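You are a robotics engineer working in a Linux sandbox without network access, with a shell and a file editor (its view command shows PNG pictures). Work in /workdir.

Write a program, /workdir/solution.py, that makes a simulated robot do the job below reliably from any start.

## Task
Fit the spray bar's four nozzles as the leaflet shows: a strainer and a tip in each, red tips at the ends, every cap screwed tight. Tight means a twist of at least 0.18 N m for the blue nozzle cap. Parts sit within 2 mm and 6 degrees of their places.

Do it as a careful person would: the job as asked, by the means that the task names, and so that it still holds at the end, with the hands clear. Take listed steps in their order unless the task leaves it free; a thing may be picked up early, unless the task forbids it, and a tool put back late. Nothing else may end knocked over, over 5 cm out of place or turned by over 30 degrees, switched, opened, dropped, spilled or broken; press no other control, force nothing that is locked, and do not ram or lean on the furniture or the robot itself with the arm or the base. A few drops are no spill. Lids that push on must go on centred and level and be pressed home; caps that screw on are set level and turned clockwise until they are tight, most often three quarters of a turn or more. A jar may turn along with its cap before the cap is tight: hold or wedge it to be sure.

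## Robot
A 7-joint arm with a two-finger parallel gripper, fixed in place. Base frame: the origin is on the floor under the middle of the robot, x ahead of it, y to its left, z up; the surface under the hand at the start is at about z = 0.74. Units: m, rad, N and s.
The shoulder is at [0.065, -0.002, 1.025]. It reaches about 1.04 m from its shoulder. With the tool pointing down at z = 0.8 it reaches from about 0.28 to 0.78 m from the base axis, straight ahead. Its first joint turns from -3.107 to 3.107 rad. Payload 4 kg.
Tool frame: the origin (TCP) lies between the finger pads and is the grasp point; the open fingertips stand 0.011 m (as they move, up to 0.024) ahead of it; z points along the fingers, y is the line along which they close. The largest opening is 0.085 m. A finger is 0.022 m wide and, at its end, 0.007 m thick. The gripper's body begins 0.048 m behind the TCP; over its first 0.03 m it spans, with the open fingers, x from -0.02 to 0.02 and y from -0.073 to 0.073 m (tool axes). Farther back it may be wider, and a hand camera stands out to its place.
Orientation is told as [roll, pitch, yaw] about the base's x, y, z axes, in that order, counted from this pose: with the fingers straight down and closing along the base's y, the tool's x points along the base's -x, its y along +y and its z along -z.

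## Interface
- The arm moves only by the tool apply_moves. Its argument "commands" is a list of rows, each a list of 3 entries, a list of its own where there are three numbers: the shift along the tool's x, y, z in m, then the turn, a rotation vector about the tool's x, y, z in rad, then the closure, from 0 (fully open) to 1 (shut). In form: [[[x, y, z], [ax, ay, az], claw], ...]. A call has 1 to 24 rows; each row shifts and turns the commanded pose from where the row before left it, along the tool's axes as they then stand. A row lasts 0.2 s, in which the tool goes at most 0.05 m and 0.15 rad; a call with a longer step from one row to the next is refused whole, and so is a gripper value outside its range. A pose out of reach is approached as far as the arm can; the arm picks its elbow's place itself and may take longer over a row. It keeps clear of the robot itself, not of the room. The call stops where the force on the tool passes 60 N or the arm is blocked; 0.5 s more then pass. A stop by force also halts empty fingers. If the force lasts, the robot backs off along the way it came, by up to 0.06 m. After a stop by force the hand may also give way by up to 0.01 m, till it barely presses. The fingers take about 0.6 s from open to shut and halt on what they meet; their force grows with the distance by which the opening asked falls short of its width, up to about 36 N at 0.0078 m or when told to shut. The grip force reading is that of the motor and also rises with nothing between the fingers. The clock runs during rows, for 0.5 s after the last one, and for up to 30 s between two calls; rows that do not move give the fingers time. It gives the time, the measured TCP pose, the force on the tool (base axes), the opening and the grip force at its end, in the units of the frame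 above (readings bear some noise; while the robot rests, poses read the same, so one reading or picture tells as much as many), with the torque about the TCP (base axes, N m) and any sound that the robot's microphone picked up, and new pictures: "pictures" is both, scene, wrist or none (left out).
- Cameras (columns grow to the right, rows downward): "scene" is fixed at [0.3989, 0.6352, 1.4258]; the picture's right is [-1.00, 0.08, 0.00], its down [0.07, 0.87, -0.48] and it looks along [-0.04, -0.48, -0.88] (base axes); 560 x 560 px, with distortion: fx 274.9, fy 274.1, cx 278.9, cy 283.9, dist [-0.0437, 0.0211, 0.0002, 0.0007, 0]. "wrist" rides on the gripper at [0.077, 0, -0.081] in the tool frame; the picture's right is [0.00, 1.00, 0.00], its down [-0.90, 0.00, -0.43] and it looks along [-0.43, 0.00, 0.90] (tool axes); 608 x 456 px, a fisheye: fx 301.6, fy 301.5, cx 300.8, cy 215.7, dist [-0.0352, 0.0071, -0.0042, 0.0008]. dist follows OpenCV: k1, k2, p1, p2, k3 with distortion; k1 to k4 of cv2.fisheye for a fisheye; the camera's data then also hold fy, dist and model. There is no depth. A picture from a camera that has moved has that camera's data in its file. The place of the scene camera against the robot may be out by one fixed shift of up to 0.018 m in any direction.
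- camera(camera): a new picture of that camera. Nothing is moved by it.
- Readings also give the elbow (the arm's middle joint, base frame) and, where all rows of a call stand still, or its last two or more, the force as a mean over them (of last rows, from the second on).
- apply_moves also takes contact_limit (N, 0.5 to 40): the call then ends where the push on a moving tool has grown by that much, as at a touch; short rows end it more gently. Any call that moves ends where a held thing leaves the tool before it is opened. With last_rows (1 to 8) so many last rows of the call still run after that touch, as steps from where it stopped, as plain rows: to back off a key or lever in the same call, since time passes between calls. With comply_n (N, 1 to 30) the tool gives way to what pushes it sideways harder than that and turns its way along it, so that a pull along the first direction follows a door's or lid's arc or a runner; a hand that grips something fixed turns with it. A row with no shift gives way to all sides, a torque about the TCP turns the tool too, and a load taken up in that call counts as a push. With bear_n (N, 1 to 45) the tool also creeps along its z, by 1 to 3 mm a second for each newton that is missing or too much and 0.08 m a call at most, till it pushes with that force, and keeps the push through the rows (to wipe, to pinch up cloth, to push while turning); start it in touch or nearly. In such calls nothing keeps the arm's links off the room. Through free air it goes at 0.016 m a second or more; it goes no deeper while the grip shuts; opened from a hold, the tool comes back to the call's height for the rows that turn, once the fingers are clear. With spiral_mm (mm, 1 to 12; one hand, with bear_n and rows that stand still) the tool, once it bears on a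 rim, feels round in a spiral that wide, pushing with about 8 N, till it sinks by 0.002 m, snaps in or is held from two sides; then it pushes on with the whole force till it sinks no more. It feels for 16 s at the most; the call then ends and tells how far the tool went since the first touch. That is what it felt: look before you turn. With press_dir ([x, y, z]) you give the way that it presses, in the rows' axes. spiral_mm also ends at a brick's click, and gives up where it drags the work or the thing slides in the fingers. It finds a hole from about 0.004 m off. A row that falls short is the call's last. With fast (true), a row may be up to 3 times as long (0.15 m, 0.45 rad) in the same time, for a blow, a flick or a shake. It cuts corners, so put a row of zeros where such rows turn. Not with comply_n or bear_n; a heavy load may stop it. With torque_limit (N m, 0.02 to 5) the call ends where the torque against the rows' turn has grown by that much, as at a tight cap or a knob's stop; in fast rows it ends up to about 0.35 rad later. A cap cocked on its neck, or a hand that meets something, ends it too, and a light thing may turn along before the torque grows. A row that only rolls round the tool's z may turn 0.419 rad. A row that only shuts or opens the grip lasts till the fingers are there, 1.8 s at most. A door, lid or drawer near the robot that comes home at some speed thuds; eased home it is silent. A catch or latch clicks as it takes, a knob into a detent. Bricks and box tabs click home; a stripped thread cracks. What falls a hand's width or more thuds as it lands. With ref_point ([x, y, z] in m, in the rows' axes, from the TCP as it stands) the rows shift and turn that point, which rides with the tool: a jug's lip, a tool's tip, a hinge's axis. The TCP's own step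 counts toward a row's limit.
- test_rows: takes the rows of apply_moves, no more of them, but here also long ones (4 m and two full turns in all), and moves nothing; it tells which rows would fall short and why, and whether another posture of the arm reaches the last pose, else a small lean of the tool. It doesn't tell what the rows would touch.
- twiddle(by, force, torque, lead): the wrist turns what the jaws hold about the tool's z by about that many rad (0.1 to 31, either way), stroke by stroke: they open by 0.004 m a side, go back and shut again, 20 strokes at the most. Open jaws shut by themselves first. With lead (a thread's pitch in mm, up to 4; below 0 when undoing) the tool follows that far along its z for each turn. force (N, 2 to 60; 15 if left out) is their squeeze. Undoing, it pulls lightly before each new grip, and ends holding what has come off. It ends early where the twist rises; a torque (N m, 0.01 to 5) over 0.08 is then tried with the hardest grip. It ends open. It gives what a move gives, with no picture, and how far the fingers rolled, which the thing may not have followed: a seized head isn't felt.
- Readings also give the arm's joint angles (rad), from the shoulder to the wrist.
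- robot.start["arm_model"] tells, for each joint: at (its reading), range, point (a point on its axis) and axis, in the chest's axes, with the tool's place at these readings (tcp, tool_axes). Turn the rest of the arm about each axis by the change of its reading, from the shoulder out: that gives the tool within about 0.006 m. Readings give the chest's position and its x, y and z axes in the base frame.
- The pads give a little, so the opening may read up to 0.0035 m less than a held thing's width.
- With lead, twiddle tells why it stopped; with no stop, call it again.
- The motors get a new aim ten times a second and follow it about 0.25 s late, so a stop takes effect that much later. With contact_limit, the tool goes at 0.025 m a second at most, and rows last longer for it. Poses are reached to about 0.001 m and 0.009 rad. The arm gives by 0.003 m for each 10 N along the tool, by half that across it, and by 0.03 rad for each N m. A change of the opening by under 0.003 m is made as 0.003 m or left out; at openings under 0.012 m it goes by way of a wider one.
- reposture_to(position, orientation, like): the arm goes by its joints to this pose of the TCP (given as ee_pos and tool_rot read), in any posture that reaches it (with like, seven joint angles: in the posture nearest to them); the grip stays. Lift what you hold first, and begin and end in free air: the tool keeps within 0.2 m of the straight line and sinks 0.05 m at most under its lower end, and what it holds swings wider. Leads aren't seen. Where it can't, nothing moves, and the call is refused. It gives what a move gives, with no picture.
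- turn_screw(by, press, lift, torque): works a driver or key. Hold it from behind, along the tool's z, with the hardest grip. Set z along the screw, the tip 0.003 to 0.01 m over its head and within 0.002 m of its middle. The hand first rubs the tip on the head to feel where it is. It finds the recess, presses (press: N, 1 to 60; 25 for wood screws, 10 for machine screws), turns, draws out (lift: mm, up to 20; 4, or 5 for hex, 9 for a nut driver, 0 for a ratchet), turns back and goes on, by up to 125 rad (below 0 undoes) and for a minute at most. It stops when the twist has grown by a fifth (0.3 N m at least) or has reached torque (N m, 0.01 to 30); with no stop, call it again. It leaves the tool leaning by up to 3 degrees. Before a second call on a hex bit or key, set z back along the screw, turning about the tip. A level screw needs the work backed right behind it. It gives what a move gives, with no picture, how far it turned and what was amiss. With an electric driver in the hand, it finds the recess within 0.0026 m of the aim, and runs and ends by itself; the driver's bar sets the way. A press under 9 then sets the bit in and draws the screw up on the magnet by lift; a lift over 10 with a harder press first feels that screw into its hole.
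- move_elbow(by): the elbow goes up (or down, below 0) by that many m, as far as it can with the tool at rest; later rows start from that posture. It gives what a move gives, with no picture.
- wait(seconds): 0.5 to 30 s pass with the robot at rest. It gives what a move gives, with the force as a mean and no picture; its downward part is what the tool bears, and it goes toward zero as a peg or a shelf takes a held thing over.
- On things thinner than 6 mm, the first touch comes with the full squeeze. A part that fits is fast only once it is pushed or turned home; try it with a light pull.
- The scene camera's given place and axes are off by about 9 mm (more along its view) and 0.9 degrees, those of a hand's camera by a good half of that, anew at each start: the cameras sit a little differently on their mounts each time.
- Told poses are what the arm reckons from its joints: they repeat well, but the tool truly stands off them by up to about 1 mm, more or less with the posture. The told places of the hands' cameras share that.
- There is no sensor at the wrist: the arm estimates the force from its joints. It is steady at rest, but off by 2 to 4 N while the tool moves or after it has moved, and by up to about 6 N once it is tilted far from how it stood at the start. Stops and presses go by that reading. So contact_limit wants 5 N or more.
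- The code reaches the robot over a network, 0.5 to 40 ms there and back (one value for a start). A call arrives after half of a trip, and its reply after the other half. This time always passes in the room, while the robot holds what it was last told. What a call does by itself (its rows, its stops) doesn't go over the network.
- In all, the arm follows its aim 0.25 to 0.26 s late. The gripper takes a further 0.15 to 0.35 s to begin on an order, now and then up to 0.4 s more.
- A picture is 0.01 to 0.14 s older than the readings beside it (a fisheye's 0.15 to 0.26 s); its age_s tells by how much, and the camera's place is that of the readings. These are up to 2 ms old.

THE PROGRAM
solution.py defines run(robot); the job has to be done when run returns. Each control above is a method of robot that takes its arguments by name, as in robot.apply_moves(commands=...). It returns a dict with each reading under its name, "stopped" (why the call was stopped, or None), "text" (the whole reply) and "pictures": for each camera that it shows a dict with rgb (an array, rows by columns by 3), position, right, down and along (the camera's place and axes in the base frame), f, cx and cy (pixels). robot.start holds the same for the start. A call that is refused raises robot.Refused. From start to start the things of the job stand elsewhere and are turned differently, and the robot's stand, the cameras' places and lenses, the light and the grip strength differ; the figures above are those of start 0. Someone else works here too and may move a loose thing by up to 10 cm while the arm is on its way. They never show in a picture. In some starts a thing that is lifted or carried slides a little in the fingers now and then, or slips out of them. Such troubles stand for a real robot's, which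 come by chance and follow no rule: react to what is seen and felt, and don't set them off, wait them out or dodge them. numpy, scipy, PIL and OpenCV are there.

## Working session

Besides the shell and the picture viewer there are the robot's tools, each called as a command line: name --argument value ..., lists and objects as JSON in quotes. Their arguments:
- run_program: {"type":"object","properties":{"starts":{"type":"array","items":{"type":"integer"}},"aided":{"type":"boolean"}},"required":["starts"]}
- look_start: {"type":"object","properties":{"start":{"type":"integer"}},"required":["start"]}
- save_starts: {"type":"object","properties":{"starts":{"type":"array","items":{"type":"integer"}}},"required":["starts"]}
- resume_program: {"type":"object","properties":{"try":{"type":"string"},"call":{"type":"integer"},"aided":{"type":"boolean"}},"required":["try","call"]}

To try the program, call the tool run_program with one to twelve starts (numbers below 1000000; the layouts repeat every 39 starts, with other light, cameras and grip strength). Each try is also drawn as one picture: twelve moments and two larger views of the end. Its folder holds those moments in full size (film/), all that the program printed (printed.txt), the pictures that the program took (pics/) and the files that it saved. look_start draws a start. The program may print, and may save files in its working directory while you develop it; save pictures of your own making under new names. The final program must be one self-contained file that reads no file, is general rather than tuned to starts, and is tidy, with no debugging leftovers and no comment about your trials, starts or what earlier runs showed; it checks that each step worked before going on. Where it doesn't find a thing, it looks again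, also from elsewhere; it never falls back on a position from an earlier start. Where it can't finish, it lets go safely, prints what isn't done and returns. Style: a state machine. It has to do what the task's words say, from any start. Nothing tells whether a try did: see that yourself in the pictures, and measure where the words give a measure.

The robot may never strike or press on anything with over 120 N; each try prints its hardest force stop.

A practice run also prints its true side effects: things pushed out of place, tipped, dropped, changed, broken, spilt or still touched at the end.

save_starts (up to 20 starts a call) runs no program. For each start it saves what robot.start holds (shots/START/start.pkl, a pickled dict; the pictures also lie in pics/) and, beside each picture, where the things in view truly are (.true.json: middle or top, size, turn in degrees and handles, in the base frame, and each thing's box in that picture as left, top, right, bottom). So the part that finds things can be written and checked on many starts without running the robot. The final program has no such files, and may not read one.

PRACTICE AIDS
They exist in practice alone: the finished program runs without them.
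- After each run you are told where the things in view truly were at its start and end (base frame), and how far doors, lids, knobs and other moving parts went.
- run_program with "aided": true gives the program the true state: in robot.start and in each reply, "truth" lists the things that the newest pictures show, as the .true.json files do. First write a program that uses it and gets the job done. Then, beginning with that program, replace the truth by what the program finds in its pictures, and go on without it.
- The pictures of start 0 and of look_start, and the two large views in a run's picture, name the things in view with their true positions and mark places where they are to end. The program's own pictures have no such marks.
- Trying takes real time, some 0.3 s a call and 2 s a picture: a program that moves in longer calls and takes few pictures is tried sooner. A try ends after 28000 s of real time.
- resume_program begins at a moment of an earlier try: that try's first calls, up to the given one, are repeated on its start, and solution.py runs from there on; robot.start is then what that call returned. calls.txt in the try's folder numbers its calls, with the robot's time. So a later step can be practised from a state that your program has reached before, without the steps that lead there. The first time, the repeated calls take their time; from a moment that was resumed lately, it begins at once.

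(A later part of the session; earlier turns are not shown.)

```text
== 746s c471 v76 cap0 recover
== 748s c473 v76 cap0 tighten
   elbow [1.415, 1.351, 1.934, 1.22, -1.484, 1.984, -3.067]
Setback: the arm does not reach where it was sent
Not done: cap on nozzle 1, cap on nozzle 2, cap on nozzle 3, cap on nozzle 4

start 24: the program ran to its end; ended at 581 s after 379 calls; force stops 0; side effects: none; picture: runs/013_start24/film.png
truly, at the start (base frame, m): grey spray bar middle [0.416, 0.338, 0.786], turned -43.0 degrees; nozzle strainer middle [0.127, 0.524, 0.761], turned -96.0 degrees; red spray tip middle [0.218, 0.198, 0.748], turned -22.0 degrees; nozzle strainer middle [0.189, 0.537, 0.761], turned -43.0 degrees; yellow spray tip middle [0.355, 0.231, 0.759], turned -43.0 degrees; nozzle strainer middle [0.159, 0.44, 0.761], turned 105.0 degrees; yellow spray tip middle [0.401, 0.154, 0.757], turned 27.0 degrees; nozzle strainer middle [0.261, 0.496, 0.761], turned 37.0 degrees; red spray tip middle [0.292, 0.214, 0.757], turned -40.0 degrees; blue nozzle cap middle [0.605, 0.122, 0.755], turned 3.0 degrees; blue nozzle cap middle [0.569, 0.055, 0.755], turned -41.0 degrees; blue nozzle cap middle [0.675, 0.223, 0.755], turned 19.0 degrees; blue nozzle cap middle [0.666, 0.134, 0.755], turned 47.0 degrees; spray bar kit board middle [0.378, 0.299, 0.749], turned -43.0 degrees
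truly, at the end (base frame, m): grey spray bar middle [0.416, 0.338, 0.786], turned -43.0 degrees; nozzle strainer middle [0.089, 0.462, 0.754], turned -46.0 degrees; red spray tip middle [0.218, 0.198, 0.748], turned -22.0 degrees; nozzle strainer middle [0.317, 0.432, 0.814], turned -64.0 degrees; yellow spray tip middle [0.355, 0.231, 0.759], turned -43.0 degrees; nozzle strainer middle [0.382, 0.37, 0.814], turned 75.0 degrees; yellow spray tip middle [0.401, 0.154, 0.757], turned 27.0 degrees; nozzle strainer middle [0.448, 0.308, 0.814], turned -66.0 degrees; red spray tip middle [0.292, 0.215, 0.757], turned -40.0 degrees; blue nozzle cap middle [0.605, 0.122, 0.755], turned 3.0 degrees; blue nozzle cap middle [0.569, 0.055, 0.755], turned -41.0 degrees; blue nozzle cap middle [0.675, 0.223, 0.755], turned 19.0 degrees; blue nozzle cap middle [0.666, 0.134, 0.755], turned 47.0 degrees; spray bar kit board middle [0.378, 0.299, 0.749], turned -43.0 degrees
trainer3 pick
   elbow [1.396, 0.436, -0.702, 2.37, 1.723, 0.93, -2.473]
Setback: the arm does not reach where it was sent
== 467s c298 v49 strainer3 recover
== 468s c300 v49 strainer3 search
== 468s c300 v49 strainer3 inspect
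   elbow [1.168, 0.279, -0.483, 2.068, 0.356, 0.593, -0.515]
   measured strainer foot [ 97.55 474.98 753.41] tilt 83.0 az -124 sc 0.80 [true-est [ 0.11 -0.27 -1.29] T83]
   grasp twist -23 lean 50 h 29.0 shift 3.5 spare 14 room 15.0 land strainer foot [478.89 162.27 746.82] tilt 0.0 az -161 sc 0.80
== 480s c307 v51 strainer3 pick
   elbow [1.421, 0.429, -0.668, 2.372, 1.731, 0.916, -2.492]
Setback: the arm does not reach where it was sent
== 495s c318 v51 strainer3 recover
== 497s c320 v51 strainer3 search
== 497s c320 v51 strainer3 inspect
   elbow [1.168, 0.283, -0.482, 2.059, 0.342, 0.602, -0.496]
   measured strainer foot [ 97.89 474.65 753.11] tilt 83.0 az -125 sc 0.81 [true-est [-0.12 -0.01 -1.  ] T83]
   grasp twist -24 lean 50 h 29.0 shift 3.5 spare 14 room 15.5 land strainer foot [479.12 162.01 746.82] tilt 0.0 az -169 sc 0.81
== 508s c327 v53 strainer3 pick
   elbow [1.337, 0.463, -0.782, 2.368, 1.723, 0.976, -2.473]
Setback: the arm does not reach where it was sent
== 523s c338 v53 strainer3 recover
== 525s c340 v53 strainer3 search
== 525s c340 v53 strainer3 inspect
   elbow [1.033, 0.309, -0.653, 2.061, 0.449, 0.62, -0.597]
   measured strainer foot [ 97.47 474.94 753.39] tilt 83.0 az -124 sc 0.81 [true-est [ 0.22 -0.24 -1.28] T83]
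   grasp twist -24 lean 50 h 29.0 shift 3.5 spare 14 room 15.1 land strainer foot [478.78 162.24 746.82] tilt 0.0 az -135 sc 0.81
== 536s c347 v55 strainer3 pick
   elbow [1.414, 0.428, -0.674, 2.375, 1.733, 0.915, -2.484]
Setback: the arm does not reach where it was sent
== 552s c358 v55 strainer3 recover
== 554s c360 v55 strainer3 search
== 554s c360 v55 strainer3 inspect
   elbow [1.079, 0.297, -0.59, 2.063, 0.4, 0.606, -0.548]
   measured strainer foot [ 97.82 474.87 753.26] tilt 83.0 az -125 sc 0.80 [true-est [-0.04 -0.23 -1.15] T83]
   grasp twist -24 lean 50 h 29.0 shift 3.5 spare 14 room 15.5 land strainer foot [479.04 162.23 746.82] tilt 0.0 az -159 sc 0.80
== 565s c367 v57 strainer3 pick
   elbow [1.354, 0.457, -0.759, 2.368, 1.728, 0.965, -2.478]
Setback: the arm does not reach where it was sent
Not done: strainer on nozzle 4, red tip on nozzle 1, yellow tip on nozzle 2, yellow tip on nozzle 3, red tip on nozzle 4, cap on nozzle 1, cap on nozzle 2, cap on nozzle 3, cap on nozzle 4

start 31: the program ran to its end; ended at 809 s after 522 calls; force stops 0; side effects: none; picture: runs/013_start31/film.png
truly, at the start (base frame, m): grey spray bar middle [0.41, 0.349, 0.786], turned -44.0 degrees; nozzle strainer middle [0.087, 0.545, 0.748], turned 68.0 degrees; red spray tip middle [0.219, 0.291, 0.757], turned -110.0 degrees; nozzle strainer middle [0.169, 0.582, 0.761], turned 159.0 degrees; yellow spray tip middle [0.292, 0.22, 0.757], turned 51.0 degrees; nozzle strainer middle [0.199, 0.409, 0.761], turned -73.0 degrees; yellow spray tip middle [0.282, 0.159, 0.751], turned -67.0 degrees; nozzle strainer middle [0.227, 0.514, 0.761], turned -44.0 degrees; red spray tip middle [0.269, 0.262, 0.754], turned -97.0 degrees; blue nozzle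 cap middle [0.511, 0.15, 0.755], turned -42.0 degrees; blue nozzle cap middle [0.543, 0.093, 0.755], turned 70.0 degrees; blue nozzle cap middle [0.576, 0.178, 0.755], turned -44.0 degrees; blue nozzle cap middle [0.639, 0.189, 0.755], turned 171.0 degrees
truly, at the end (base frame, m): grey spray bar middle [0.41, 0.349, 0.786], turned -44.0 degrees; nozzle strainer middle [0.506, 0.255, 0.814], turned -167.0 degrees; red spray tip middle [0.313, 0.444, 0.835], turned -114.0 degrees; nozzle strainer middle [0.377, 0.381, 0.814], turned 127.0 degrees; yellow spray tip middle [0.377, 0.381, 0.835], turned 67.0 degrees; yellow spray tip middle [0.441, 0.318, 0.835], turned -75.0 degrees; nozzle strainer middle [0.441, 0.318, 0.814], turned -113.0 degrees; red spray tip middle [0.506, 0.255, 0.835], turned -169.0 degrees; blue nozzle cap middle [0.511, 0.15, 0.755], turned -42.0 degrees; blue nozzle cap middle [0.543, 0.088, 0.755], turned 50.0 degrees; blue nozzle cap middle [0.576, 0.178, 0.755], turned -44.0 degrees; blue nozzle cap middle [0.312, 0.444, 0.827], turned 19.0 degrees; spray bar kit board middle [0.37, 0.311, 0.749], turned -44.0 degrees; spray bar leaflet middle [0.514, 0.598, 0.873], turned -48.0 degrees
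ol got [1.3, 1.0, 1.6]
== 640s c393 v81 cap0 check
   seated cap foot [311.17 444.29 822.56] tilt 0.0 az -125 sc 0.75 [true-est [ 0.83 -0.29  0.04] T0] [-0.13 -0.26 -3.8 ] bare 0.37293854687737665
== 642s c395 v82 cap0 tighten
   twiddle ['clock: 710.9', 'ee_pos: [0.3114, 0.4459, 0.8471]', 'tool_rot: [-0.007, 0.0, 0.608]', 'wrist_force: [-0.6, 1.2, 0.6]', 'mean force: [-0.81, 0.54, 1.02]', 'torque: [-0.11, -0.11, 0.02]', 'width: 0.0459', 'grasp_force: 0.0', 'joint angles: [1.541, 0.806, 0.838, 1.574, -0.651, 1.065, -3.063]', 'fingers rolled: 16.057', 'strokes: 6']
   tight cap foot [311.27 444.62 816.02] tilt 0.0 az 109 sc 0.77 [true-est [ 0.73 -0.62  1.58] T0] [ -0.03   0.07 -10.34]
Setback: the cap is not yet tight
== 713s c401 v83 cap0 recover
== 716s c403 v83 cap0 tighten
   elbow [1.716, 1.401, 2.059, 1.574, -1.375, 2.049, -3.06]
Setback: the arm does not reach where it was sent
== 724s c413 v83 cap0 recover
== 726s c415 v83 cap0 tighten
   elbow [1.717, 1.396, 2.061, 1.606, -1.365, 2.04, -3.06]
Setback: the arm does not reach where it was sent
== 734s c425 v83 cap0 recover
== 736s c427 v83 cap0 tighten
   elbow [1.712, 1.401, 2.073, 1.642, -1.37, 2.047, -3.058]
Setback: the arm does not reach where it was sent
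== 743s c437 v83 cap0 recover
== 745s c439 v83 cap0 tighten
   elbow [1.712, 1.398, 2.077, 1.672, -1.36, 2.042, -3.063]
Setback: the arm does not reach where it was sent
== 752s c449 v83 cap0 recover
== 754s c451 v83 cap0 tighten
   elbow [1.709, 1.4, 2.091, 1.709, -1.361, 2.047, -3.061]
Setback: the arm does not reach where it was sent
== 762s c461 v83 cap0 recover
== 764s c463 v83 cap0 tighten
   elbow [1.707, 1.396, 2.093, 1.745, -1.356, 2.04, -3.061]
Setback: the arm does not reach where it was sent
== 771s c473 v83 cap0 recover
== 773s c475 v83 cap0 tighten
   elbow [1.702, 1.403, 2.107, 1.77, -1.358, 2.047, -3.061]
Setback: the arm does not reach where it was sent
== 780s c485 v83 cap0 recover
== 782s c487 v83 cap0 tighten
   elbow [1.7, 1.396, 2.108, 1.805, -1.353, 2.04, -3.06]
Setback: the arm does not reach where it was sent
== 790s c497 v83 cap0 recover
== 792s c499 v83 cap0 tighten
   elbow [1.691, 1.398, 2.122, 1.838, -1.351, 2.047, -3.058]
Setback: the arm does not reach where it was sent
== 799s c509 v83 cap0 recover
== 801s c511 v83 cap0 tighten
   elbow [1.689, 1.395, 2.124, 1.864, -1.342, 2.04, -3.065]
Setback: the arm does not reach where it was sent
Not done: cap on nozzle 1, cap on nozzle 2, cap on nozzle 3, cap on nozzle 4

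start 36: the program ran to its end; ended at 1146 s after 618 calls; force stops 0; side effects: none; picture: runs/013_start36/film.png
truly, at the start (base frame, m): grey spray bar middle [0.383, 0.508, 0.786], turned -45.0 degrees; nozzle strainer middle [0.087, 0.687, 0.761], turned 28.0 degrees; red spray tip middle [0.2, 0.506, 0.754], turned 28.0 degrees; nozzle strainer middle [0.189, 0.744, 0.761], turned 70.0 degrees; yellow spray tip middle [0.28, 0.386, 0.754], turned 135.0 degrees; nozzle strainer middle [0.114, 0.636, 0.761], turned -107.0 degrees; yellow spray tip middle [0.304, 0.314, 0.757], turned -82.0 degrees; nozzle strainer middle [0.201, 0.675, 0.761], turned -45.0 degrees; red spray tip middle [0.247, 0.434, 0.757], turned 45.0 degrees; blue nozzle cap middle [0.496, 0.264, 0.755], turned -177.0 degrees; blue nozzle cap middle [0.611, 0.225, 0.753], turned -26.0 degrees; blue nozzle cap middle [0.587, 0.35, 0.755], turned 54.0 degrees; blue nozzle cap middle [0.654, 0.367, 0.755], turned 132.0 degrees
truly, at the end (base frame, m): grey spray bar middle [0.383, 0.508, 0.786], turned -45.0 degrees; red spray tip middle [0.478, 0.414, 0.835], turned 175.0 degrees; yellow spray tip middle [0.414, 0.478, 0.835], turned -26.0 degrees; yellow spray tip middle [0.35, 0.541, 0.835], turned -71.0 degrees; red spray tip middle [0.286, 0.605, 0.835], turned 65.0 degrees; blue nozzle cap middle [0.286, 0.605, 0.826], turned -152.0 degrees; blue nozzle cap middle [0.555, 0.212, 0.755], turned -52.0 degrees; blue nozzle cap middle [0.414, 0.478, 0.827], turned -114.0 degrees; blue nozzle cap middle [0.35, 0.541, 0.826], turned 150.0 degrees; spray bar kit board middle [0.343, 0.47, 0.749], turned -45.0 degrees; spray bar leaflet middle [0.571, 0.685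, 0.873], turned -39.0 degrees
.3, 1.3, 0.2]
== 976s c488 v98 cap2 check
   seated cap foot [414.15 478.01 823.03] tilt 0.0 az 54 sc 0.79 [true-est [-0.15 -0.01 -0.43] T0] [ 0.56  0.16 -3.81] bare 0.3294508314861526
== 978s c490 v99 cap2 tighten
   twiddle ['clock: 1046.6', 'ee_pos: [0.4138, 0.4776, 0.8481]', 'tool_rot: [0.012, -0.007, 0.855]', 'wrist_force: [-0.9, 0.2, -1.9]', 'mean force: [-0.79, 0.16, -1.95]', 'torque: [-0.16, -0.13, -0.08]', 'width: 0.0468', 'grasp_force: 0.1', 'joint angles: [1.203, 0.887, 0.567, 1.232, -0.489, 1.148, -2.892]', 'fingers rolled: 15.708', 'strokes: 6']
   tight cap foot [413.68 477.8  817.21] tilt 0.0 az -88 sc 0.69 [true-est [0.32 0.2  0.39] T0] [ 0.09 -0.05 -9.63]
Setback: the cap is not yet tight
== 1049s c496 v100 cap2 recover
== 1051s c498 v100 cap2 tighten
   elbow [1.475, 1.354, 1.941, 1.246, -1.487, 1.984, -3.063]
Setback: the arm does not reach where it was sent
== 1061s c509 v100 cap2 recover
== 1063s c511 v100 cap2 tighten
   elbow [1.482, 1.367, 1.963, 1.293, -1.497, 1.991, -3.061]
Setback: the arm does not reach where it was sent
== 1070s c521 v100 cap2 recover
== 1072s c523 v100 cap2 tighten
   elbow [1.487, 1.37, 1.976, 1.321, -1.501, 1.995, -3.065]
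Setback: the arm does not reach where it was sent
== 1080s c533 v100 cap2 recover
== 1082s c535 v100 cap2 tighten
   elbow [1.487, 1.37, 1.977, 1.321, -1.499, 1.995, -3.065]
Setback: the arm does not reach where it was sent
== 1089s c545 v100 cap2 recover
== 1091s c547 v100 cap2 tighten
   elbow [1.491, 1.361, 1.963, 1.326, -1.487, 1.984, -3.061]
Setback: the arm does not reach where it was sent
== 1098s c557 v100 cap2 recover
== 1100s c559 v100 cap2 tighten
   elbow [1.487, 1.37, 1.976, 1.332, -1.497, 1.995, -3.061]
Setback: the arm does not reach where it was sent
== 1108s c569 v100 cap2 recover
== 1109s c571 v100 cap2 tighten
   elbow [1.487, 1.368, 1.976, 1.33, -1.497, 1.997, -3.061]
Setback: the arm does not reach where it was sent
== 1117s c581 v100 cap2 recover
== 1119s c583 v100 cap2 tighten
   elbow [1.491, 1.367, 1.972, 1.342, -1.494, 1.99, -3.06]
Setback: the arm does not reach where it was sent
== 1126s c593 v100 cap2 recover
== 1128s c595 v100 cap2 tighten
   elbow [1.491, 1.37, 1.979, 1.347, -1.497, 1.995, -3.065]
Setback: the arm does not reach where it was sent
== 1135s c605 v100 cap2 recover
== 1137s c607 v100 cap2 tighten
   elbow [1.492, 1.363, 1.97, 1.349, -1.487, 1.986, -3.061]
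Setback: the arm does not reach where it was sent
Not done: cap on nozzle 3, cap on nozzle 4

start 38: the program ran to its end; ended at 989 s after 615 calls; force stops 0; side effects: none; picture: runs/013_start38/film.png
truly, at the start (base frame, m): grey spray bar middle [0.47, 0.29, 0.786], turned -45.0 degrees; nozzle strainer middle [0.188, 0.472, 0.761], turned -13.0 degrees; red spray tip middle [0.296, 0.226, 0.757], turned 1.0 degrees; nozzle strainer middle [0.283, 0.556, 0.761], turned -20.0 degrees; yellow spray tip middle [0.376, 0.165, 0.754], turned 127.0 degrees; nozzle strainer middle [0.277, 0.369, 0.761], turned 172.0 degrees; yellow spray tip middle [0.47, 0.114, 0.757], turned -149.0 degrees; nozzle strainer middle [0.29, 0.42, 0.761], turned 112.0 degrees; red spray tip middle [0.256, 0.165, 0.748], turned -55.0 degrees; blue nozzle cap middle [0.605, 0.024, 0.755], turned 99.0 degrees; blue nozzle cap middle [0.662, -0.017, 0.754], turned -32.0 degrees; blue nozzle cap middle [0.666, 0.149, 0.755], turned -95.0 degrees; blue nozzle cap middle [0.746, 0.133, 0.755], turned -112.0 degrees
truly, at the end (base frame, m): grey spray bar middle [0.47, 0.29, 0.786], turned -45.0 degrees; nozzle strainer middle [0.501, 0.259, 0.814], turned -60.0 degrees; red spray tip middle [0.373, 0.387, 0.835], turned 19.0 degrees; nozzle strainer middle [0.564, 0.195, 0.814], turned -57.0 degrees; yellow spray tip middle [0.501, 0.259, 0.835], turned 9.0 degrees; yellow spray tip middle [0.437, 0.324, 0.835], turned -97.0 degrees; nozzle strainer middle [0.437, 0.324, 0.814], turned 135.0 degrees; red spray tip middle [0.565, 0.196, 0.835], turned 124.0 degrees; blue nozzle cap middle [0.605, 0.024, 0.755], turned 99.0 degrees; blue nozzle cap middle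 [0.374, 0.387, 0.827], turned -49.0 degrees; blue nozzle cap middle [0.666, 0.149, 0.755], turned -95.0 degrees; blue nozzle cap middle [0.746, 0.133, 0.755], turned -112.0 degrees; spray bar kit board middle [0.43, 0.253, 0.749], turned -45.0 degrees; spray bar leaflet middle [0.627, 0.468, 0.873], turned -51.0 degrees
3]
== 821s c486 v98 cap0 check
   seated cap foot [374.09 387.53 822.73] tilt 0.0 az -133 sc 0.71 [true-est [-0.09 -0.53 -0.13] T0] [-0.25 -0.14 -3.8 ] bare 0.3776206797282843
== 822s c488 v99 cap0 tighten
   twiddle ['clock: 891.9', 'ee_pos: [0.3743, 0.3874, 0.8471]', 'tool_rot: [0.003, -0.009, 0.447]', 'wrist_force: [-1.5, 0.0, 1.5]', 'mean force: [-1.52, -0.07, 1.57]', 'torque: [-0.07, -0.19, 0.06]', 'width: 0.0468', 'grasp_force: 0.1', 'joint angles: [1.358, 0.757, 0.785, 1.637, -0.616, 1.0, -3.065]', 'fingers rolled: 16.057', 'strokes: 6']
   tight cap foot [374.37 387.66 816.65] tilt 0.0 az 100 sc 0.77 [true-est [-0.37 -0.66  0.95] T0] [ 0.03 -0.   -9.88]
Setback: the cap is not yet tight
== 894s c494 v100 cap0 recover
== 896s c496 v100 cap0 tighten
   elbow [1.555, 1.398, 2.068, 1.628, -1.356, 2.049, -3.056]
Setback: the arm does not reach where it was sent
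== 905s c506 v100 cap0 recover
== 907s c508 v100 cap0 tighten
   elbow [1.557, 1.395, 2.072, 1.66, -1.347, 2.039, -3.06]
Setback: the arm does not reach where it was sent
== 914s c518 v100 cap0 recover
== 916s c520 v100 cap0 tighten
   elbow [1.55, 1.396, 2.08, 1.695, -1.349, 2.046, -3.058]
Setback: the arm does not reach where it was sent
== 924s c530 v100 cap0 recover
== 925s c532 v100 cap0 tighten
   elbow [1.546, 1.398, 2.094, 1.731, -1.349, 2.047, -3.056]
Setback: the arm does not reach where it was sent
== 933s c542 v100 cap0 recover
== 935s c544 v100 cap0 tighten
   elbow [1.545, 1.395, 2.094, 1.756, -1.34, 2.042, -3.061]
Setback: the arm does not reach where it was sent
== 942s c554 v100 cap0 recover
== 944s c556 v100 cap0 tighten
   elbow [1.541, 1.396, 2.107, 1.791, -1.34, 2.044, -3.06]
Setback: the arm does not reach where it was sent
== 951s c566 v100 cap0 recover
== 953s c568 v100 cap0 tighten
   elbow [1.532, 1.4, 2.119, 1.817, -1.335, 2.051, -3.061]
Setback: the arm does not reach where it was sent
== 960s c578 v100 cap0 recover
== 962s c580 v100 cap0 tighten
   elbow [1.529, 1.393, 2.119, 1.85, -1.33, 2.044, -3.063]
Setback: the arm does not reach where it was sent
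== 970s c590 v100 cap0 recover
== 971s c592 v100 cap0 tighten
   elbow [1.522, 1.395, 2.129, 1.878, -1.328, 2.049, -3.061]
Setback: the arm does not reach where it was sent
== 979s c602 v100 cap0 recover
== 981s c604 v100 cap0 tighten
   elbow [1.517, 1.388, 2.131, 1.906, -1.323, 2.044, -3.061]
Setback: the arm does not reach where it was sent
Not done: cap on nozzle 1, cap on nozzle 2, cap on nozzle 3, cap on nozzle 4
```

```bash
cd /workdir && ls -l --time-style=full-iso runs/013_*/v001* | awk '{print $7,$9}' | cut -c1-8,19-40 | tr '\n' ' '; echo; for s in 1 2 3 4 9 13 14 17 24 31 36 38; do echo "-- $s: $(grep -E "Setback|anew|SOUND" runs/013_start$s/printed.txt | grep -v -E "not yet tight|does not reach" | cut -c1-110 | sort | uniq -c | tr '\n' ';')"; done; grep -h gripped runs/013_*/printed.txt | awk '{print $NF}' | sort -n | uniq -c | awk '{printf "%s ",$2}' | cut -c1-300; echo; grep -n -E "Setback|anew" runs/013_start9/printed.txt runs/013_start24/printed.txt | head -8 | cut -c1-200
```

```text
03:49:46 runs/013_start1/v001_ 03:50:09 runs/013_start13/v001 03:50:10 runs/013_start14/v001 03:49:55 runs/013_start17/v001 03:49:46 runs/013_start2/v001_ 03:49:44 runs/013_start24/v001 03:49:57 runs/013_start3/v001_ 03:50:10 runs/013_start31/v001 03:49:57 runs/013_start36/v001 03:49:57 runs/013_start38/v001 03:50:08 runs/013_start4/v001_ 03:49:45 runs/013_start9/v001_ 
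-- 1: 
-- 2: 
-- 3:       1 Setback: the strainer is not where it was;
-- 4:       1 Setback: the strainer is not where it was;
-- 9:       3 Setback: no strainer is to be seen that the hand can take;      1 Setback: the arm was stopped: stopped in row 5: the held thing left the tool; the commanded pose is now the me;      1 The strainer has slid in the fingers and is taken anew.;
-- 13:       1 The yellow tip has slid in the fingers and is taken anew.;
-- 14:       1 Setback: the cap is not where it was;
-- 17: 
-- 24:       1 Setback: the strainer is not where it was;
-- 31:       1 Setback: the arm was stopped: stopped in row 6: the held thing left the tool; the commanded pose is now the me;
-- 36:       1 Setback: the arm was stopped: stopped in row 10: the held thing left the tool; the commanded pose is now the m;      1 Setback: the arm was stopped: stopped in row 14: the held thing left the tool; the commanded pose is now the m;
-- 38:       1 Setback: the arm was stopped: stopped in row 5: the held thing left the tool; the commanded pose is now the me;
23.1 23.3 23.4 23.5 23.6 23.7 23.8 23.9 24.2 24.4 26.4 26.7 26.8 27.0 27.1 27.2 27.4 27.5 27.6 27.7 27.8 27.9 28.0 28.1 28.2 28.4 28.5 29.5 29.6 29.7 29.8 29.9 30.0 30.2 30.3 34.4 34.5 34.8 34.9 35.0 35.1 35.3 37.3 37.5 37.6 37.7 37.8 37.9 38.1 38.2 40.2 40.4 40.5 40.6 40.7 40.8 40.9 41.2 41.4 41.5 

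runs/013_start9/printed.txt:18:The strainer has slid in the fingers and is taken anew.
runs/013_start9/printed.txt:31:Setback: the arm was stopped: stopped in row 5: the held thing left the tool; the commanded pose is now the measured one
runs/013_start9/printed.txt:169:Setback: no strainer is to be seen that the hand can take
runs/013_start9/printed.txt:204:Setback: no strainer is to be seen that the hand can take
runs/013_start9/printed.txt:229:Setback: no strainer is to be seen that the hand can take
runs/013_start24/printed.txt:13:Setback: the strainer is not where it was
runs/013_start24/printed.txt:75:Setback: the arm does not reach where it was sent
runs/013_start24/printed.txt:84:Setback: the arm does not reach where it was sent
```

```bash
cd /workdir && wc -l src/*.py dev/hook.py && cat dev/build.sh && cat src/10_geometry.py src/20_shapes.py
```

```text
  105 src/10_geometry.py
  185 src/20_shapes.py
  145 src/30_view.py
  126 src/40_bar.py
  100 src/42_parts.py
  199 src/45_plan.py
  104 src/50_arm.py
  432 src/60_job.py
   62 dev/hook.py
 1458 total
#!/bin/sh
cd /workdir; cat src/*.py dev/hook.py $1 > solution.py; python -c "import solution"
from dataclasses import dataclass, replace
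from functools import cached_property
from itertools import permutations, product

import cv2
import numpy as np
from scipy.optimize import least_squares
from scipy.spatial.transform import Rotation

MM = 0.001
DEG = np.pi / 180
X, Y, Z = np.eye(3)
FINGERS_DOWN = np.diag([-1.0, 1.0, -1.0])

BENCH_Z = 0.74
BOARD_Z = BENCH_Z + 6 * MM
MOUTH_Z = BOARD_Z + 80 * MM
TRAVEL_Z = MOUTH_Z + 95 * MM


# ---------------------------------------------------------------- geometry

def norm(v):
    return np.linalg.norm(v, axis=-1)


def unit(v):
    return v / np.maximum(norm(v), 1e-12)[..., None]


def flat(v):
    return v * [1, 1, 0]


def at_height(point, z):
    return np.array([point[0], point[1], z])


def wrap(angle):
    return (angle + np.pi) % (2 * np.pi) - np.pi


def bearing(v):
    return np.arctan2(v[1], v[0])


def heading(azimuth, tilt=np.pi / 2):
    """Unit vector that leans from the vertical towards an azimuth."""
    return np.array([np.cos(azimuth) * np.sin(tilt), np.sin(azimuth) * np.sin(tilt), np.cos(tilt)])


def angle_between(a, b):
    return np.arctan2(norm(np.cross(a, b)), a @ b)


def turn(rotvec):
    return Rotation.from_rotvec(rotvec).as_matrix()


def rotvec(rot):
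    return Rotation.from_matrix(rot).as_rotvec()


def swing(a, b):
    """The shortest rotation that takes direction a to direction b."""
    return turn(unit(np.cross(a, b)) * angle_between(a, b))


def tool_rot(side, lean=0.0):
    """Tool axes with the camera towards azimuth `side`; a lean above 0 lifts the camera."""
    return turn(Z * (side + np.pi)) @ turn(Y * lean) @ FINGERS_DOWN


def side_of(rot):
    """The azimuth of the camera on the hand, were the tool swung upright."""
    return bearing(swing(rot[:, 2], -Z) @ rot[:, 0])


@dataclass
class Pose:
    pos: np.ndarray
    rot: np.ndarray

    def out(self, points):
        """From this frame into its parent."""
        return points @ self.rot.T + self.pos

    def into(self, points):
        """From the parent into this frame."""
        return (points - self.pos) @ self.rot

    def shifted(self, shift):
        return Pose(self.pos + shift, self.rot)

    @property
    def twist(self):
        """About what the last joint reads when the tool has this pose."""
        return wrap(side_of(self.rot) - bearing(self.pos))


def box_distance(points, low, high):
    """Signed distance from points to an upright box."""
    over = np.maximum(low - points, points - high)
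    return norm(np.maximum(over, 0)) + np.minimum(over.max(axis=-1), 0)


# ---------------------------------------------------------------- the kit and the hand

class Shape:
    """A solid of revolution, given in mm as (height above its foot, radius) corners.
    The wall that begins at the height `mesh` has no colour of its own."""

    def __init__(self, corners, top_hole=0.0, foot_hole=0.0, mesh=-1.0):
        self.corners = np.array(corners, float) * MM
        self.length = self.corners[-1, 0]
        self.radius = self.corners[:, 1].max()
        self.walls = [(a, b) for a, b in zip(self.corners, self.corners[1:]) if b[0] > a[0]]
        self.coloured = [(a, b) for a, b in self.walls if a[0] != mesh * MM]
        line = np.vstack([[self.corners[0, 0], 0], self.corners, [self.length, 0]])
        steps = unit(np.diff(line, axis=0))
        rings = [(*corner, *unit(before - after), False)
                 for corner, before, after in zip(self.corners, steps, steps[1:])
                 if before[0] * after[1] < before[1] * after[0]]
        rings += [(s, r * MM, 0, -1, True) for s, r in ((self.length, top_hole), (0, foot_hole)) if r]
        self.ring_points, self.ring_tangents, self.ring_outward, self.ring_holes = (
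            np.concatenate(column) for column in zip(*(self._ring(*ring) for ring in rings)))

    @staticmethod
    def _ring(s, r, out_s, out_r, hole):
        angles = np.linspace(0, 2 * np.pi, int(12 + 2.5 * r / MM), endpoint=False)
        radial = np.c_[np.cos(angles), np.sin(angles), 0 * angles]
        return (r * radial + s * Z, np.cross(Z, radial), out_r * radial + out_s * Z,
                np.full(len(angles), hole))

    def contains(self, points, walls, skin=0.15 * MM):
        s, r = points[..., 2], np.hypot(points[..., 0], points[..., 1])
        inside = np.zeros(s.shape, bool)
        for (s0, r0), (s1, r1) in walls:
            inside |= (s > s0) & (s < s1) & (r < r0 + (r1 - r0) * (s - s0) / (s1 - s0) - skin)
        return inside & (s > skin) & (s < self.length - skin)

    def drop(self, tilt):
        """How far the lowest point lies under the middle of the foot at this tilt."""
        return (self.corners[:, 1] * np.sin(tilt) - self.corners[:, 0] * np.cos(tilt)).max()

    def edges(self, foot, axis, eye):
        """Edges seen from `eye`: points, tangents, outward directions, and which are
        on the outline and which on the rim of a hole."""
        height = (eye - foot) @ axis
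        across = eye - foot - height * axis
        away = max(norm(across), 1e-6)
        frame = np.c_[across / away, np.cross(axis, across / away), axis]
        points, tangents, outward = [self.ring_points], [self.ring_tangents], [self.ring_outward]
        for (s0, r0), (s1, r1) in self.coloured:
            if r0 == r1 < away:
                along = np.arange(s0 + MM, s1 - 0.5 * MM, 1.8 * MM)[:, None]
                for sign in (-1, 1):
                    radial = np.array([r0 / away, sign * np.sqrt(1 - (r0 / away) ** 2), 0])
                    points.append(r0 * radial + along * Z)
                    tangents.append(np.tile(Z, (len(along), 1)))
                    outward.append(np.tile(radial, (len(along), 1)))
        points, tangents, outward = (np.vstack(a) for a in (points, tangents, outward))
        holes = np.r_[self.ring_holes, np.zeros(len(points) - len(self.ring_holes), bool)]
        sight = unit([away, 0, height] - points)
        reach = np.r_[0.6, 1.2, 2:34:1.5][:, None, None] * MM
        seen = ~self.contains(points + reach * sight, self.walls).any(axis=0)
        outline = ~self.contains(points - reach * sight, self.coloured).any(axis=0) & ~holes
        return (foot + points[seen] @ frame.T, tangents[seen] @ frame.T, outward[seen] @ frame.T,
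                outline[seen], holes[seen])


@dataclass(frozen=True, eq=False)
class Kind:
    name: str
    shape: Shape
    tint: tuple = ()        # RGB weights that are high on the part and low around it
    waist: float = 0.0      # height on the part of its widest section
    pinch: float = 0.0      # height at which it is gripped for fitting
    width: float = 0.0      # its width there
    holds: tuple = ()       # heights and widths at which it can be gripped to be turned over
    seat: float = 0.0       # height of its foot over the nozzle's mouth once it is put in
    entry: float = 0.0      # the same where it can first touch on its way in
    inside: float = 0.0     # the same where it is past all that it can catch on
    hover: float = 0.0      # how far back from the mouth the camera still sees the nozzle past it
    follow: float = 0.0     # how much it is aimed at the part under it rather than at the nozzle's axis
    rests: tuple = (0,)     # tilts at which it lies still on a flat top
    releases: tuple = ()    # tilts at which it can be let go there
    plumb: float = 0.0      # a tilt seen as less than this means that it stands
    ready: float = 0.0      # up to this tilt it is gripped for fitting straight away
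    face: Shape = None      # what is lit of it when it stands, if not all


TIP = dict(shape=Shape([(0, 3.4), (6, 3.4), (6, 9.75), (8.4, 9.75), (8.4, 5.9), (20.5, 5.9), (23, 4.1)]),
           waist=7.2 * MM, pinch=17 * MM, width=11.8 * MM, holds=((17 * MM, 11.8 * MM), (7.2 * MM, 19.5 * MM)),
           seat=-2.3 * MM, entry=3.7 * MM, inside=0.7 * MM, hover=38 * MM, follow=0.6,
           rests=np.array([0, 42, 107]) * DEG, releases=np.array([45, 50, 110, 130]) * DEG,
           plumb=12 * DEG, ready=52 * DEG)
RED_TIP = Kind("red tip", tint=(1, -0.5, -0.5), **TIP)
YELLOW_TIP = Kind("yellow tip", tint=(0.5, 0.5, -1), **TIP)
STRAINER = Kind("strainer", Shape([(0, 5), (1.3, 6.4), (4, 6.4), (4, 5.9), (23.3, 5.9), (23.3, 6.4), (27.3, 6.4),
                                   (27.3, 9.75), (31, 9.75)], top_hole=4.25, mesh=4),
                tint=(0.6, 0.2, 0.2), waist=29 * MM, pinch=29.5 * MM, width=19.3 * MM,
                holds=((29 * MM, 19.5 * MM), (6 * MM, 12.8 * MM)),
                seat=-27.3 * MM, inside=-18 * MM, hover=30 * MM,
                rests=np.array([0, 83, 180]) * DEG, releases=np.array([0, 90, 120]) * DEG,
                plumb=22 * DEG, ready=22 * DEG, face=Shape([(30.6, 9.6), (31, 9.6)], top_hole=4.25))
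CAP = Kind("cap", Shape([(0, 15.9), (18.8, 15.9)], top_hole=6.6, foot_hole=11.5),
           tint=(-0.5, -0.5, 1), waist=9.5 * MM, pinch=10.5 * MM, width=31.7 * MM, holds=((10.5 * MM, 31.7 * MM),),
           seat=-3.8 * MM, entry=4 * MM, inside=-2 * MM, hover=58 * MM, follow=0.1,
           rests=np.array([0, 90, 180]) * DEG, releases=np.array([0, 25, 90, 105]) * DEG,
           plumb=7 * DEG, ready=7 * DEG)
NECK = Kind("nozzle", Shape([(0, 10.4), (1, 10.4)], top_hole=7.05))
THREAD_PITCH = 2 * MM
LOOSE_KINDS = (STRAINER, RED_TIP, YELLOW_TIP, CAP)

FULL_OPENING = 85 * MM


def fingertip_reach(opening):
    """How far the fingertips stand ahead of the TCP."""
    link = 57 * MM
    return 24.3 * MM - link + np.sqrt(link ** 2 - (opening / 2 - 5 * MM) ** 2)


def hand_boxes(opening):
    """The hand as boxes (low corner, high corner) in the tool frame, finger pads first."""
    y, z = opening / 2 / MM, fingertip_reach(opening) / MM
    fingers = [[(-11, y, z - 38), (11, y + 7.5, z)],
               [(-13.5, y + 2, z - 45), (13.5, y + 16, z - 22)],
               [(-19.5, y + 4, -78), (19.5, y + 33, z - 38)]]
    boxes = []
    for (x0, y0, z0), (x1, y1, z1) in fingers:
        boxes += [[(x0, y0, z0), (x1, y1, z1)], [(x0, -y1, z0), (x1, -y0, z1)]]
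    boxes += [[(-20, -y - 30, -80), (20, y + 30, -48)],
              [(-38, -45, -150), (38, 45, -78)],
              [(55, -25, -125), (108, 25, -68)],
              [(30, -47, -180), (85, 47, -125)],
              [(-68, -25, -140), (-35, 25, -85)],
              [(-46, -46, -350), (46, 46, -150)]]
    return np.array(boxes) * MM


@dataclass(eq=False)
class Part:
    kind: Kind
    foot: np.ndarray
    axis: np.ndarray
    score: float = 0.0

    @property
    def tilt(self):
        return angle_between(self.axis, Z)

    @property
    def stands(self):
        return self.tilt < self.kind.plumb

    @property
    def middle(self):
        return self.at(self.kind.shape.length / 2)

    @property
    def top(self):
        return self.at(self.kind.shape.length)

    @property
    def lowest(self):
        return self.foot[2] - self.kind.shape.drop(self.tilt)

    @property
    def rims(self):
        return self.foot + self.kind.shape.ring_points @ turn(self.tilt * heading(bearing(self.axis) + np.pi / 2)).T

    def at(self, height):
        return self.foot + height * self.axis

    def tilted(self, tilt):
        """The same part turned about its waist to this tilt."""
        axis = heading(bearing(self.axis), tilt)
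        return Part(self.kind, self.at(self.kind.waist) - self.kind.waist * axis, axis, self.score)

    def shifted(self, shift):
        return Part(self.kind, self.foot + shift, self.axis, self.score)

    def out_of(self, frame):
        return Part(self.kind, frame.out(self.foot), frame.rot @ self.axis, self.score)

    def into(self, frame):
        return Part(self.kind, frame.into(self.foot), self.axis @ frame.rot, self.score)
```

```bash
cd /workdir && cat src/50_arm.py dev/hook.py
```

```text
# ---------------------------------------------------------------- moving

class Arm:
    """Turns poses into the robot's rows and keeps track of the pose last commanded."""

    def __init__(self, robot):
        self.robot = robot
        self.reading = robot.start
        self.aim = self.pose
        self.claw = 0.0
        self.mount = NOMINAL_MOUNT

    @property
    def pose(self):
        rot = Rotation.from_euler("xyz", self.reading["tool_rot"]).as_matrix() @ FINGERS_DOWN
        return Pose(np.array(self.reading["ee_pos"], float), rot)

    @property
    def opening(self):
        return self.reading["width"]

    def note(self, reading):
        """Takes over the readings of a call that chose its own way."""
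        self.reading = reading
        self.aim = self.pose

    def rows(self, start, goal, pace):
        spin = rotvec(start.rot.T @ goal.rot)
        shift = goal.pos - start.pos
        count = int(np.ceil(max(norm(shift) / pace, norm(spin) / 0.14) - 1e-3))
        return [[(shift @ start.rot @ turn(spin * i / count) / count).tolist(), (spin / count).tolist(), self.claw]
                for i in range(count)]

    def still(self, count):
        return [[[0, 0, 0], [0, 0, 0], self.claw]] * count

    def move(self, *goals, pace=35 * MM, **options):
        """Goes straight from pose to pose; False if it was stopped on the way."""
        rows = [row for start, goal in zip((self.aim,) + goals, goals) for row in self.rows(start, goal, pace)]
        rows += self.still(1)
        for first in range(0, len(rows), 24):
            self.reading = self.robot.apply_moves(commands=rows[first:first + 24], pictures="none", **options)
            if self.reading["stopped"]:
                self.aim = self.pose
                return False
        goal, pose = goals[-1], self.pose
        self.aim = Pose(goal.pos if norm(goal.pos - pose.pos) < 1.3 * MM else pose.pos,
                        goal.rot if norm(rotvec(goal.rot.T @ pose.rot)) < 0.6 * DEG else pose.rot)
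        return True

    def settle(self, goal, tolerance=1.0 * MM):
        """Corrects the pose by the readings until it is at the goal."""
        for _ in range(5):
            if norm(self.pose.pos - goal.pos) < tolerance and norm(rotvec(goal.rot.T @ self.pose.rot)) < 0.6 * DEG:
                return True
            self.aim = Pose(self.pose.pos, self.aim.rot)
            self.move(goal)
        return norm(self.pose.pos - goal.pos) < 2 * MM

    def unwind(self, goal):
        """Goes to a pose in the plain posture: elbow up, nothing rolled but the hand."""
        self.note(self.robot.reposture_to(
            position=goal.pos.tolist(),
            orientation=Rotation.from_matrix(goal.rot @ FINGERS_DOWN).as_euler("xyz").tolist(),
            like=[float(bearing(goal.pos)), 0.5, 0.0, 1.3, 0.0, 1.3, float(goal.twist)]))

    def lift_elbow(self):
        """Brings the elbow back up if it has drifted to one side."""
        if abs(self.reading["joint angles"][2]) > 0.8:
            self.note(self.robot.move_elbow(by=0.3))

    def feel_down(self, radius):
        """Bears lightly straight down and feels round, `radius` mm wide, for the way in."""
        self.note(self.robot.apply_moves(commands=self.still(3), bear_n=8, spiral_mm=radius,
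                                         press_dir=(-Z @ self.aim.rot).tolist(), pictures="none"))

    def screw(self, by, torque):
        """Turns what is between the fingers clockwise; True if the twist rose to the torque."""
        self.note(self.robot.twiddle(by=by, force=30, torque=torque, lead=THREAD_PITCH / MM))
        return "torque asked" in (self.reading["stopped"] or "")

    @staticmethod
    def arc(start, goal):
        """Poses along a straight line on which the hand turns the way that its last joint allows."""
        poses = []
        for share in np.linspace(0, 1, 2 + int(abs(goal.twist - start.twist)))[1:]:
            pos = start.pos + share * (goal.pos - start.pos)
            fingers = unit(start.rot[:, 2] + share * (goal.rot[:, 2] - start.rot[:, 2]))
            side = bearing(pos) + start.twist + share * (goal.twist - start.twist)
            poses.append(Pose(pos, swing(-Z, fingers) @ tool_rot(side)))
        return poses

    def grip(self, opening):
        self.claw = float(np.clip(1 - opening / FULL_OPENING, 0, 1))
        self.reading = self.robot.apply_moves(commands=self.still(2), pictures="none")

    def look(self):
        self.reading = self.robot.apply_moves(commands=self.still(1), pictures="wrist")
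        return self.view()

    def view(self):
        return View(self.reading["pictures"]["wrist"], self.pose, self.opening, self.mount)


import pickle
np.set_printoptions(precision=2,suppress=True,linewidth=200)
def draw(view,parts,half=60,sc=3):
    im=cv2.resize(view.rgb[:,:,::-1].clip(0,255).astype(np.uint8),None,fx=sc,fy=sc,interpolation=cv2.INTER_CUBIC); allp=[]
    for p in parts:
        P,T,O,sil,hole=p.kind.shape.edges(p.foot,p.axis,view.eye); k=view.shows(P)&(sil|hole); uv=view.project(P); allp.append(uv)
        for q in uv[k]: cv2.circle(im,tuple(np.round((q+.5)*sc-.5).astype(int).tolist()),1,(255,0,255) if p.kind is not RED_TIP else (255,255,0),-1)
    if not half: return im
    a=np.vstack(allp); m=((a.max(0)+a.min(0))/2).astype(int); m=np.clip(m,half,[608-half,456-half])
    return im[(m[1]-half)*sc:(m[1]+half)*sc,(m[0]-half)*sc:(m[0]+half)*sc]
def show(p): return 'None' if p is None else '%s foot %s tilt %.1f az %.0f sc %.2f'%(p.kind.name,p.foot*1000,p.tilt/DEG,bearing(p.axis)/DEG,p.score)
def say(a,tag): r=a.reading; print(tag,np.array(r['ee_pos'])*1000,'F',r['wrist_force'],'T',r['torque'],'w',r['width'],r['grasp_force'],'stop:',r['stopped'],'t',r['clock'])
def brief(r): return [l for l in r['text'].split('\n') if l.split(':')[0] not in('elbow','chest position','chest axes','truth') and len(l)<400]
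TAG=['']; NV=[0]
_view=Arm.view
def _saving_view(self):
    v=_view(self); NV[0]+=1; p=dict(self.reading['pictures']['wrist']); p['rgb']=cv2.imencode('.png',p['rgb'])[1]
    pickle.dump(dict(pic=p,pos=v.tool.pos,rot=v.tool.rot,opening=v.opening,mount=(self.mount.pos,self.mount.rot),truth=self.reading.get('truth'),clock=self.reading['clock']),open('v%03d_%s.pkl'%(NV[0],TAG[0]),'wb'))
    v.n=NV[0]
    return v
Arm.view=_saving_view
def load(f,mount=None):
    d=pickle.load(open(f,'rb')); p=dict(d['pic']); p['rgb']=cv2.imdecode(p['rgb'],1)
    v=View(p,Pose(d['pos'],d['rot']),d['opening'],mount or Pose(*d['mount'])); v.truth=d['truth']; v.file=f; return v

JOB=[None]
def truth_of(job):
    t=job.arm.reading.get('truth'); return (t['things'] if isinstance(t,dict) else t) or []
def log(job,tag,*a):
    if not a: TAG[0]=tag
    out=[]
    for x in a:
        if isinstance(x,Part):
            out.append(show(x))
            near=[t for t in truth_of(job) if norm(np.array(t['centre'])-x.middle)<.015 and x.kind.name.split()[-1] in t['name']]
            if near: t=near[0]; out.append('[true-est %s T%s]'%((np.array(t['centre'])-x.middle)*1000,t['tilt']))
        elif isinstance(x,Grasp): out.append('twist %.0f lean %.0f h %.1f shift %.1f spare %.0f room %.1f land %s'%(wrap(x.side-bearing(job.part.middle))/DEG,x.lean/DEG,x.height*1e3,x.shift*1e3,x.spare*1e3,1e3*x.room(job.part,job.surround.obstacles(job.part.middle,job.part.lowest)),x.landing and show(job.part.into(x.pose(job.part)).out_of(x.landing))))
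        else: out.append(str(x))
    print(('   ' if a else '== %.0fs c%d v%d %s '%(job.arm.reading['clock'],NC[0],NV[0],job.steps and '%s%d'%(job.kind.name,job.nozzle)))+tag,*out)
def log_held(job,view):
    pr=job.held.out_of(view.tool)
    a=fit(pr,[view],(4,3,2,1.2,1.2),(3,.5,.05),1e-4,view.tool.rot); b=fit(pr,[view],(4,3,2,1.2,1.2),(3,1,3),10*DEG,view.tool.rot)
    w=job.held.kind.waist; d=lambda p:(p.into(view.tool).at(w)-job.held.at(w))*1000
    near=[t for t in truth_of(job) if norm(np.array(t['centre'])-pr.middle)<.015 and pr.kind.name.split()[-1] in t['name']]
    print('   held v%d'%view.n,d(a),'%.2f'%a.score,'free',d(b),(b.into(view.tool).axis-job.held.axis)[:2]/DEG,'%.2f'%b.score,near and ('true',(np.array(near[0]['centre'])-pr.middle)@view.tool.rot*1000,near[0]['tilt']))
NC=[0]
class Counting:
    def __init__(s,r): s.r=r
    def __getattr__(s,n):
        f=getattr(s.r,n)
        if n in('apply_moves','twiddle','reposture_to','move_elbow','wait','camera','test_rows'):
            def g(**k):
                NC[0]+=1; r=f(**k)
                if 'sound' in r.get('text','') or 'microphone' in r.get('text',''): print('   SOUND',[l for l in r['text'].split('\n') if 'sound' in l or 'microphone' in l])
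                if n=='move_elbow': print('   elbow',r['joint angles'])
                return r
            return g
        return f
_run=run
def run(robot): _run(Counting(robot))
```

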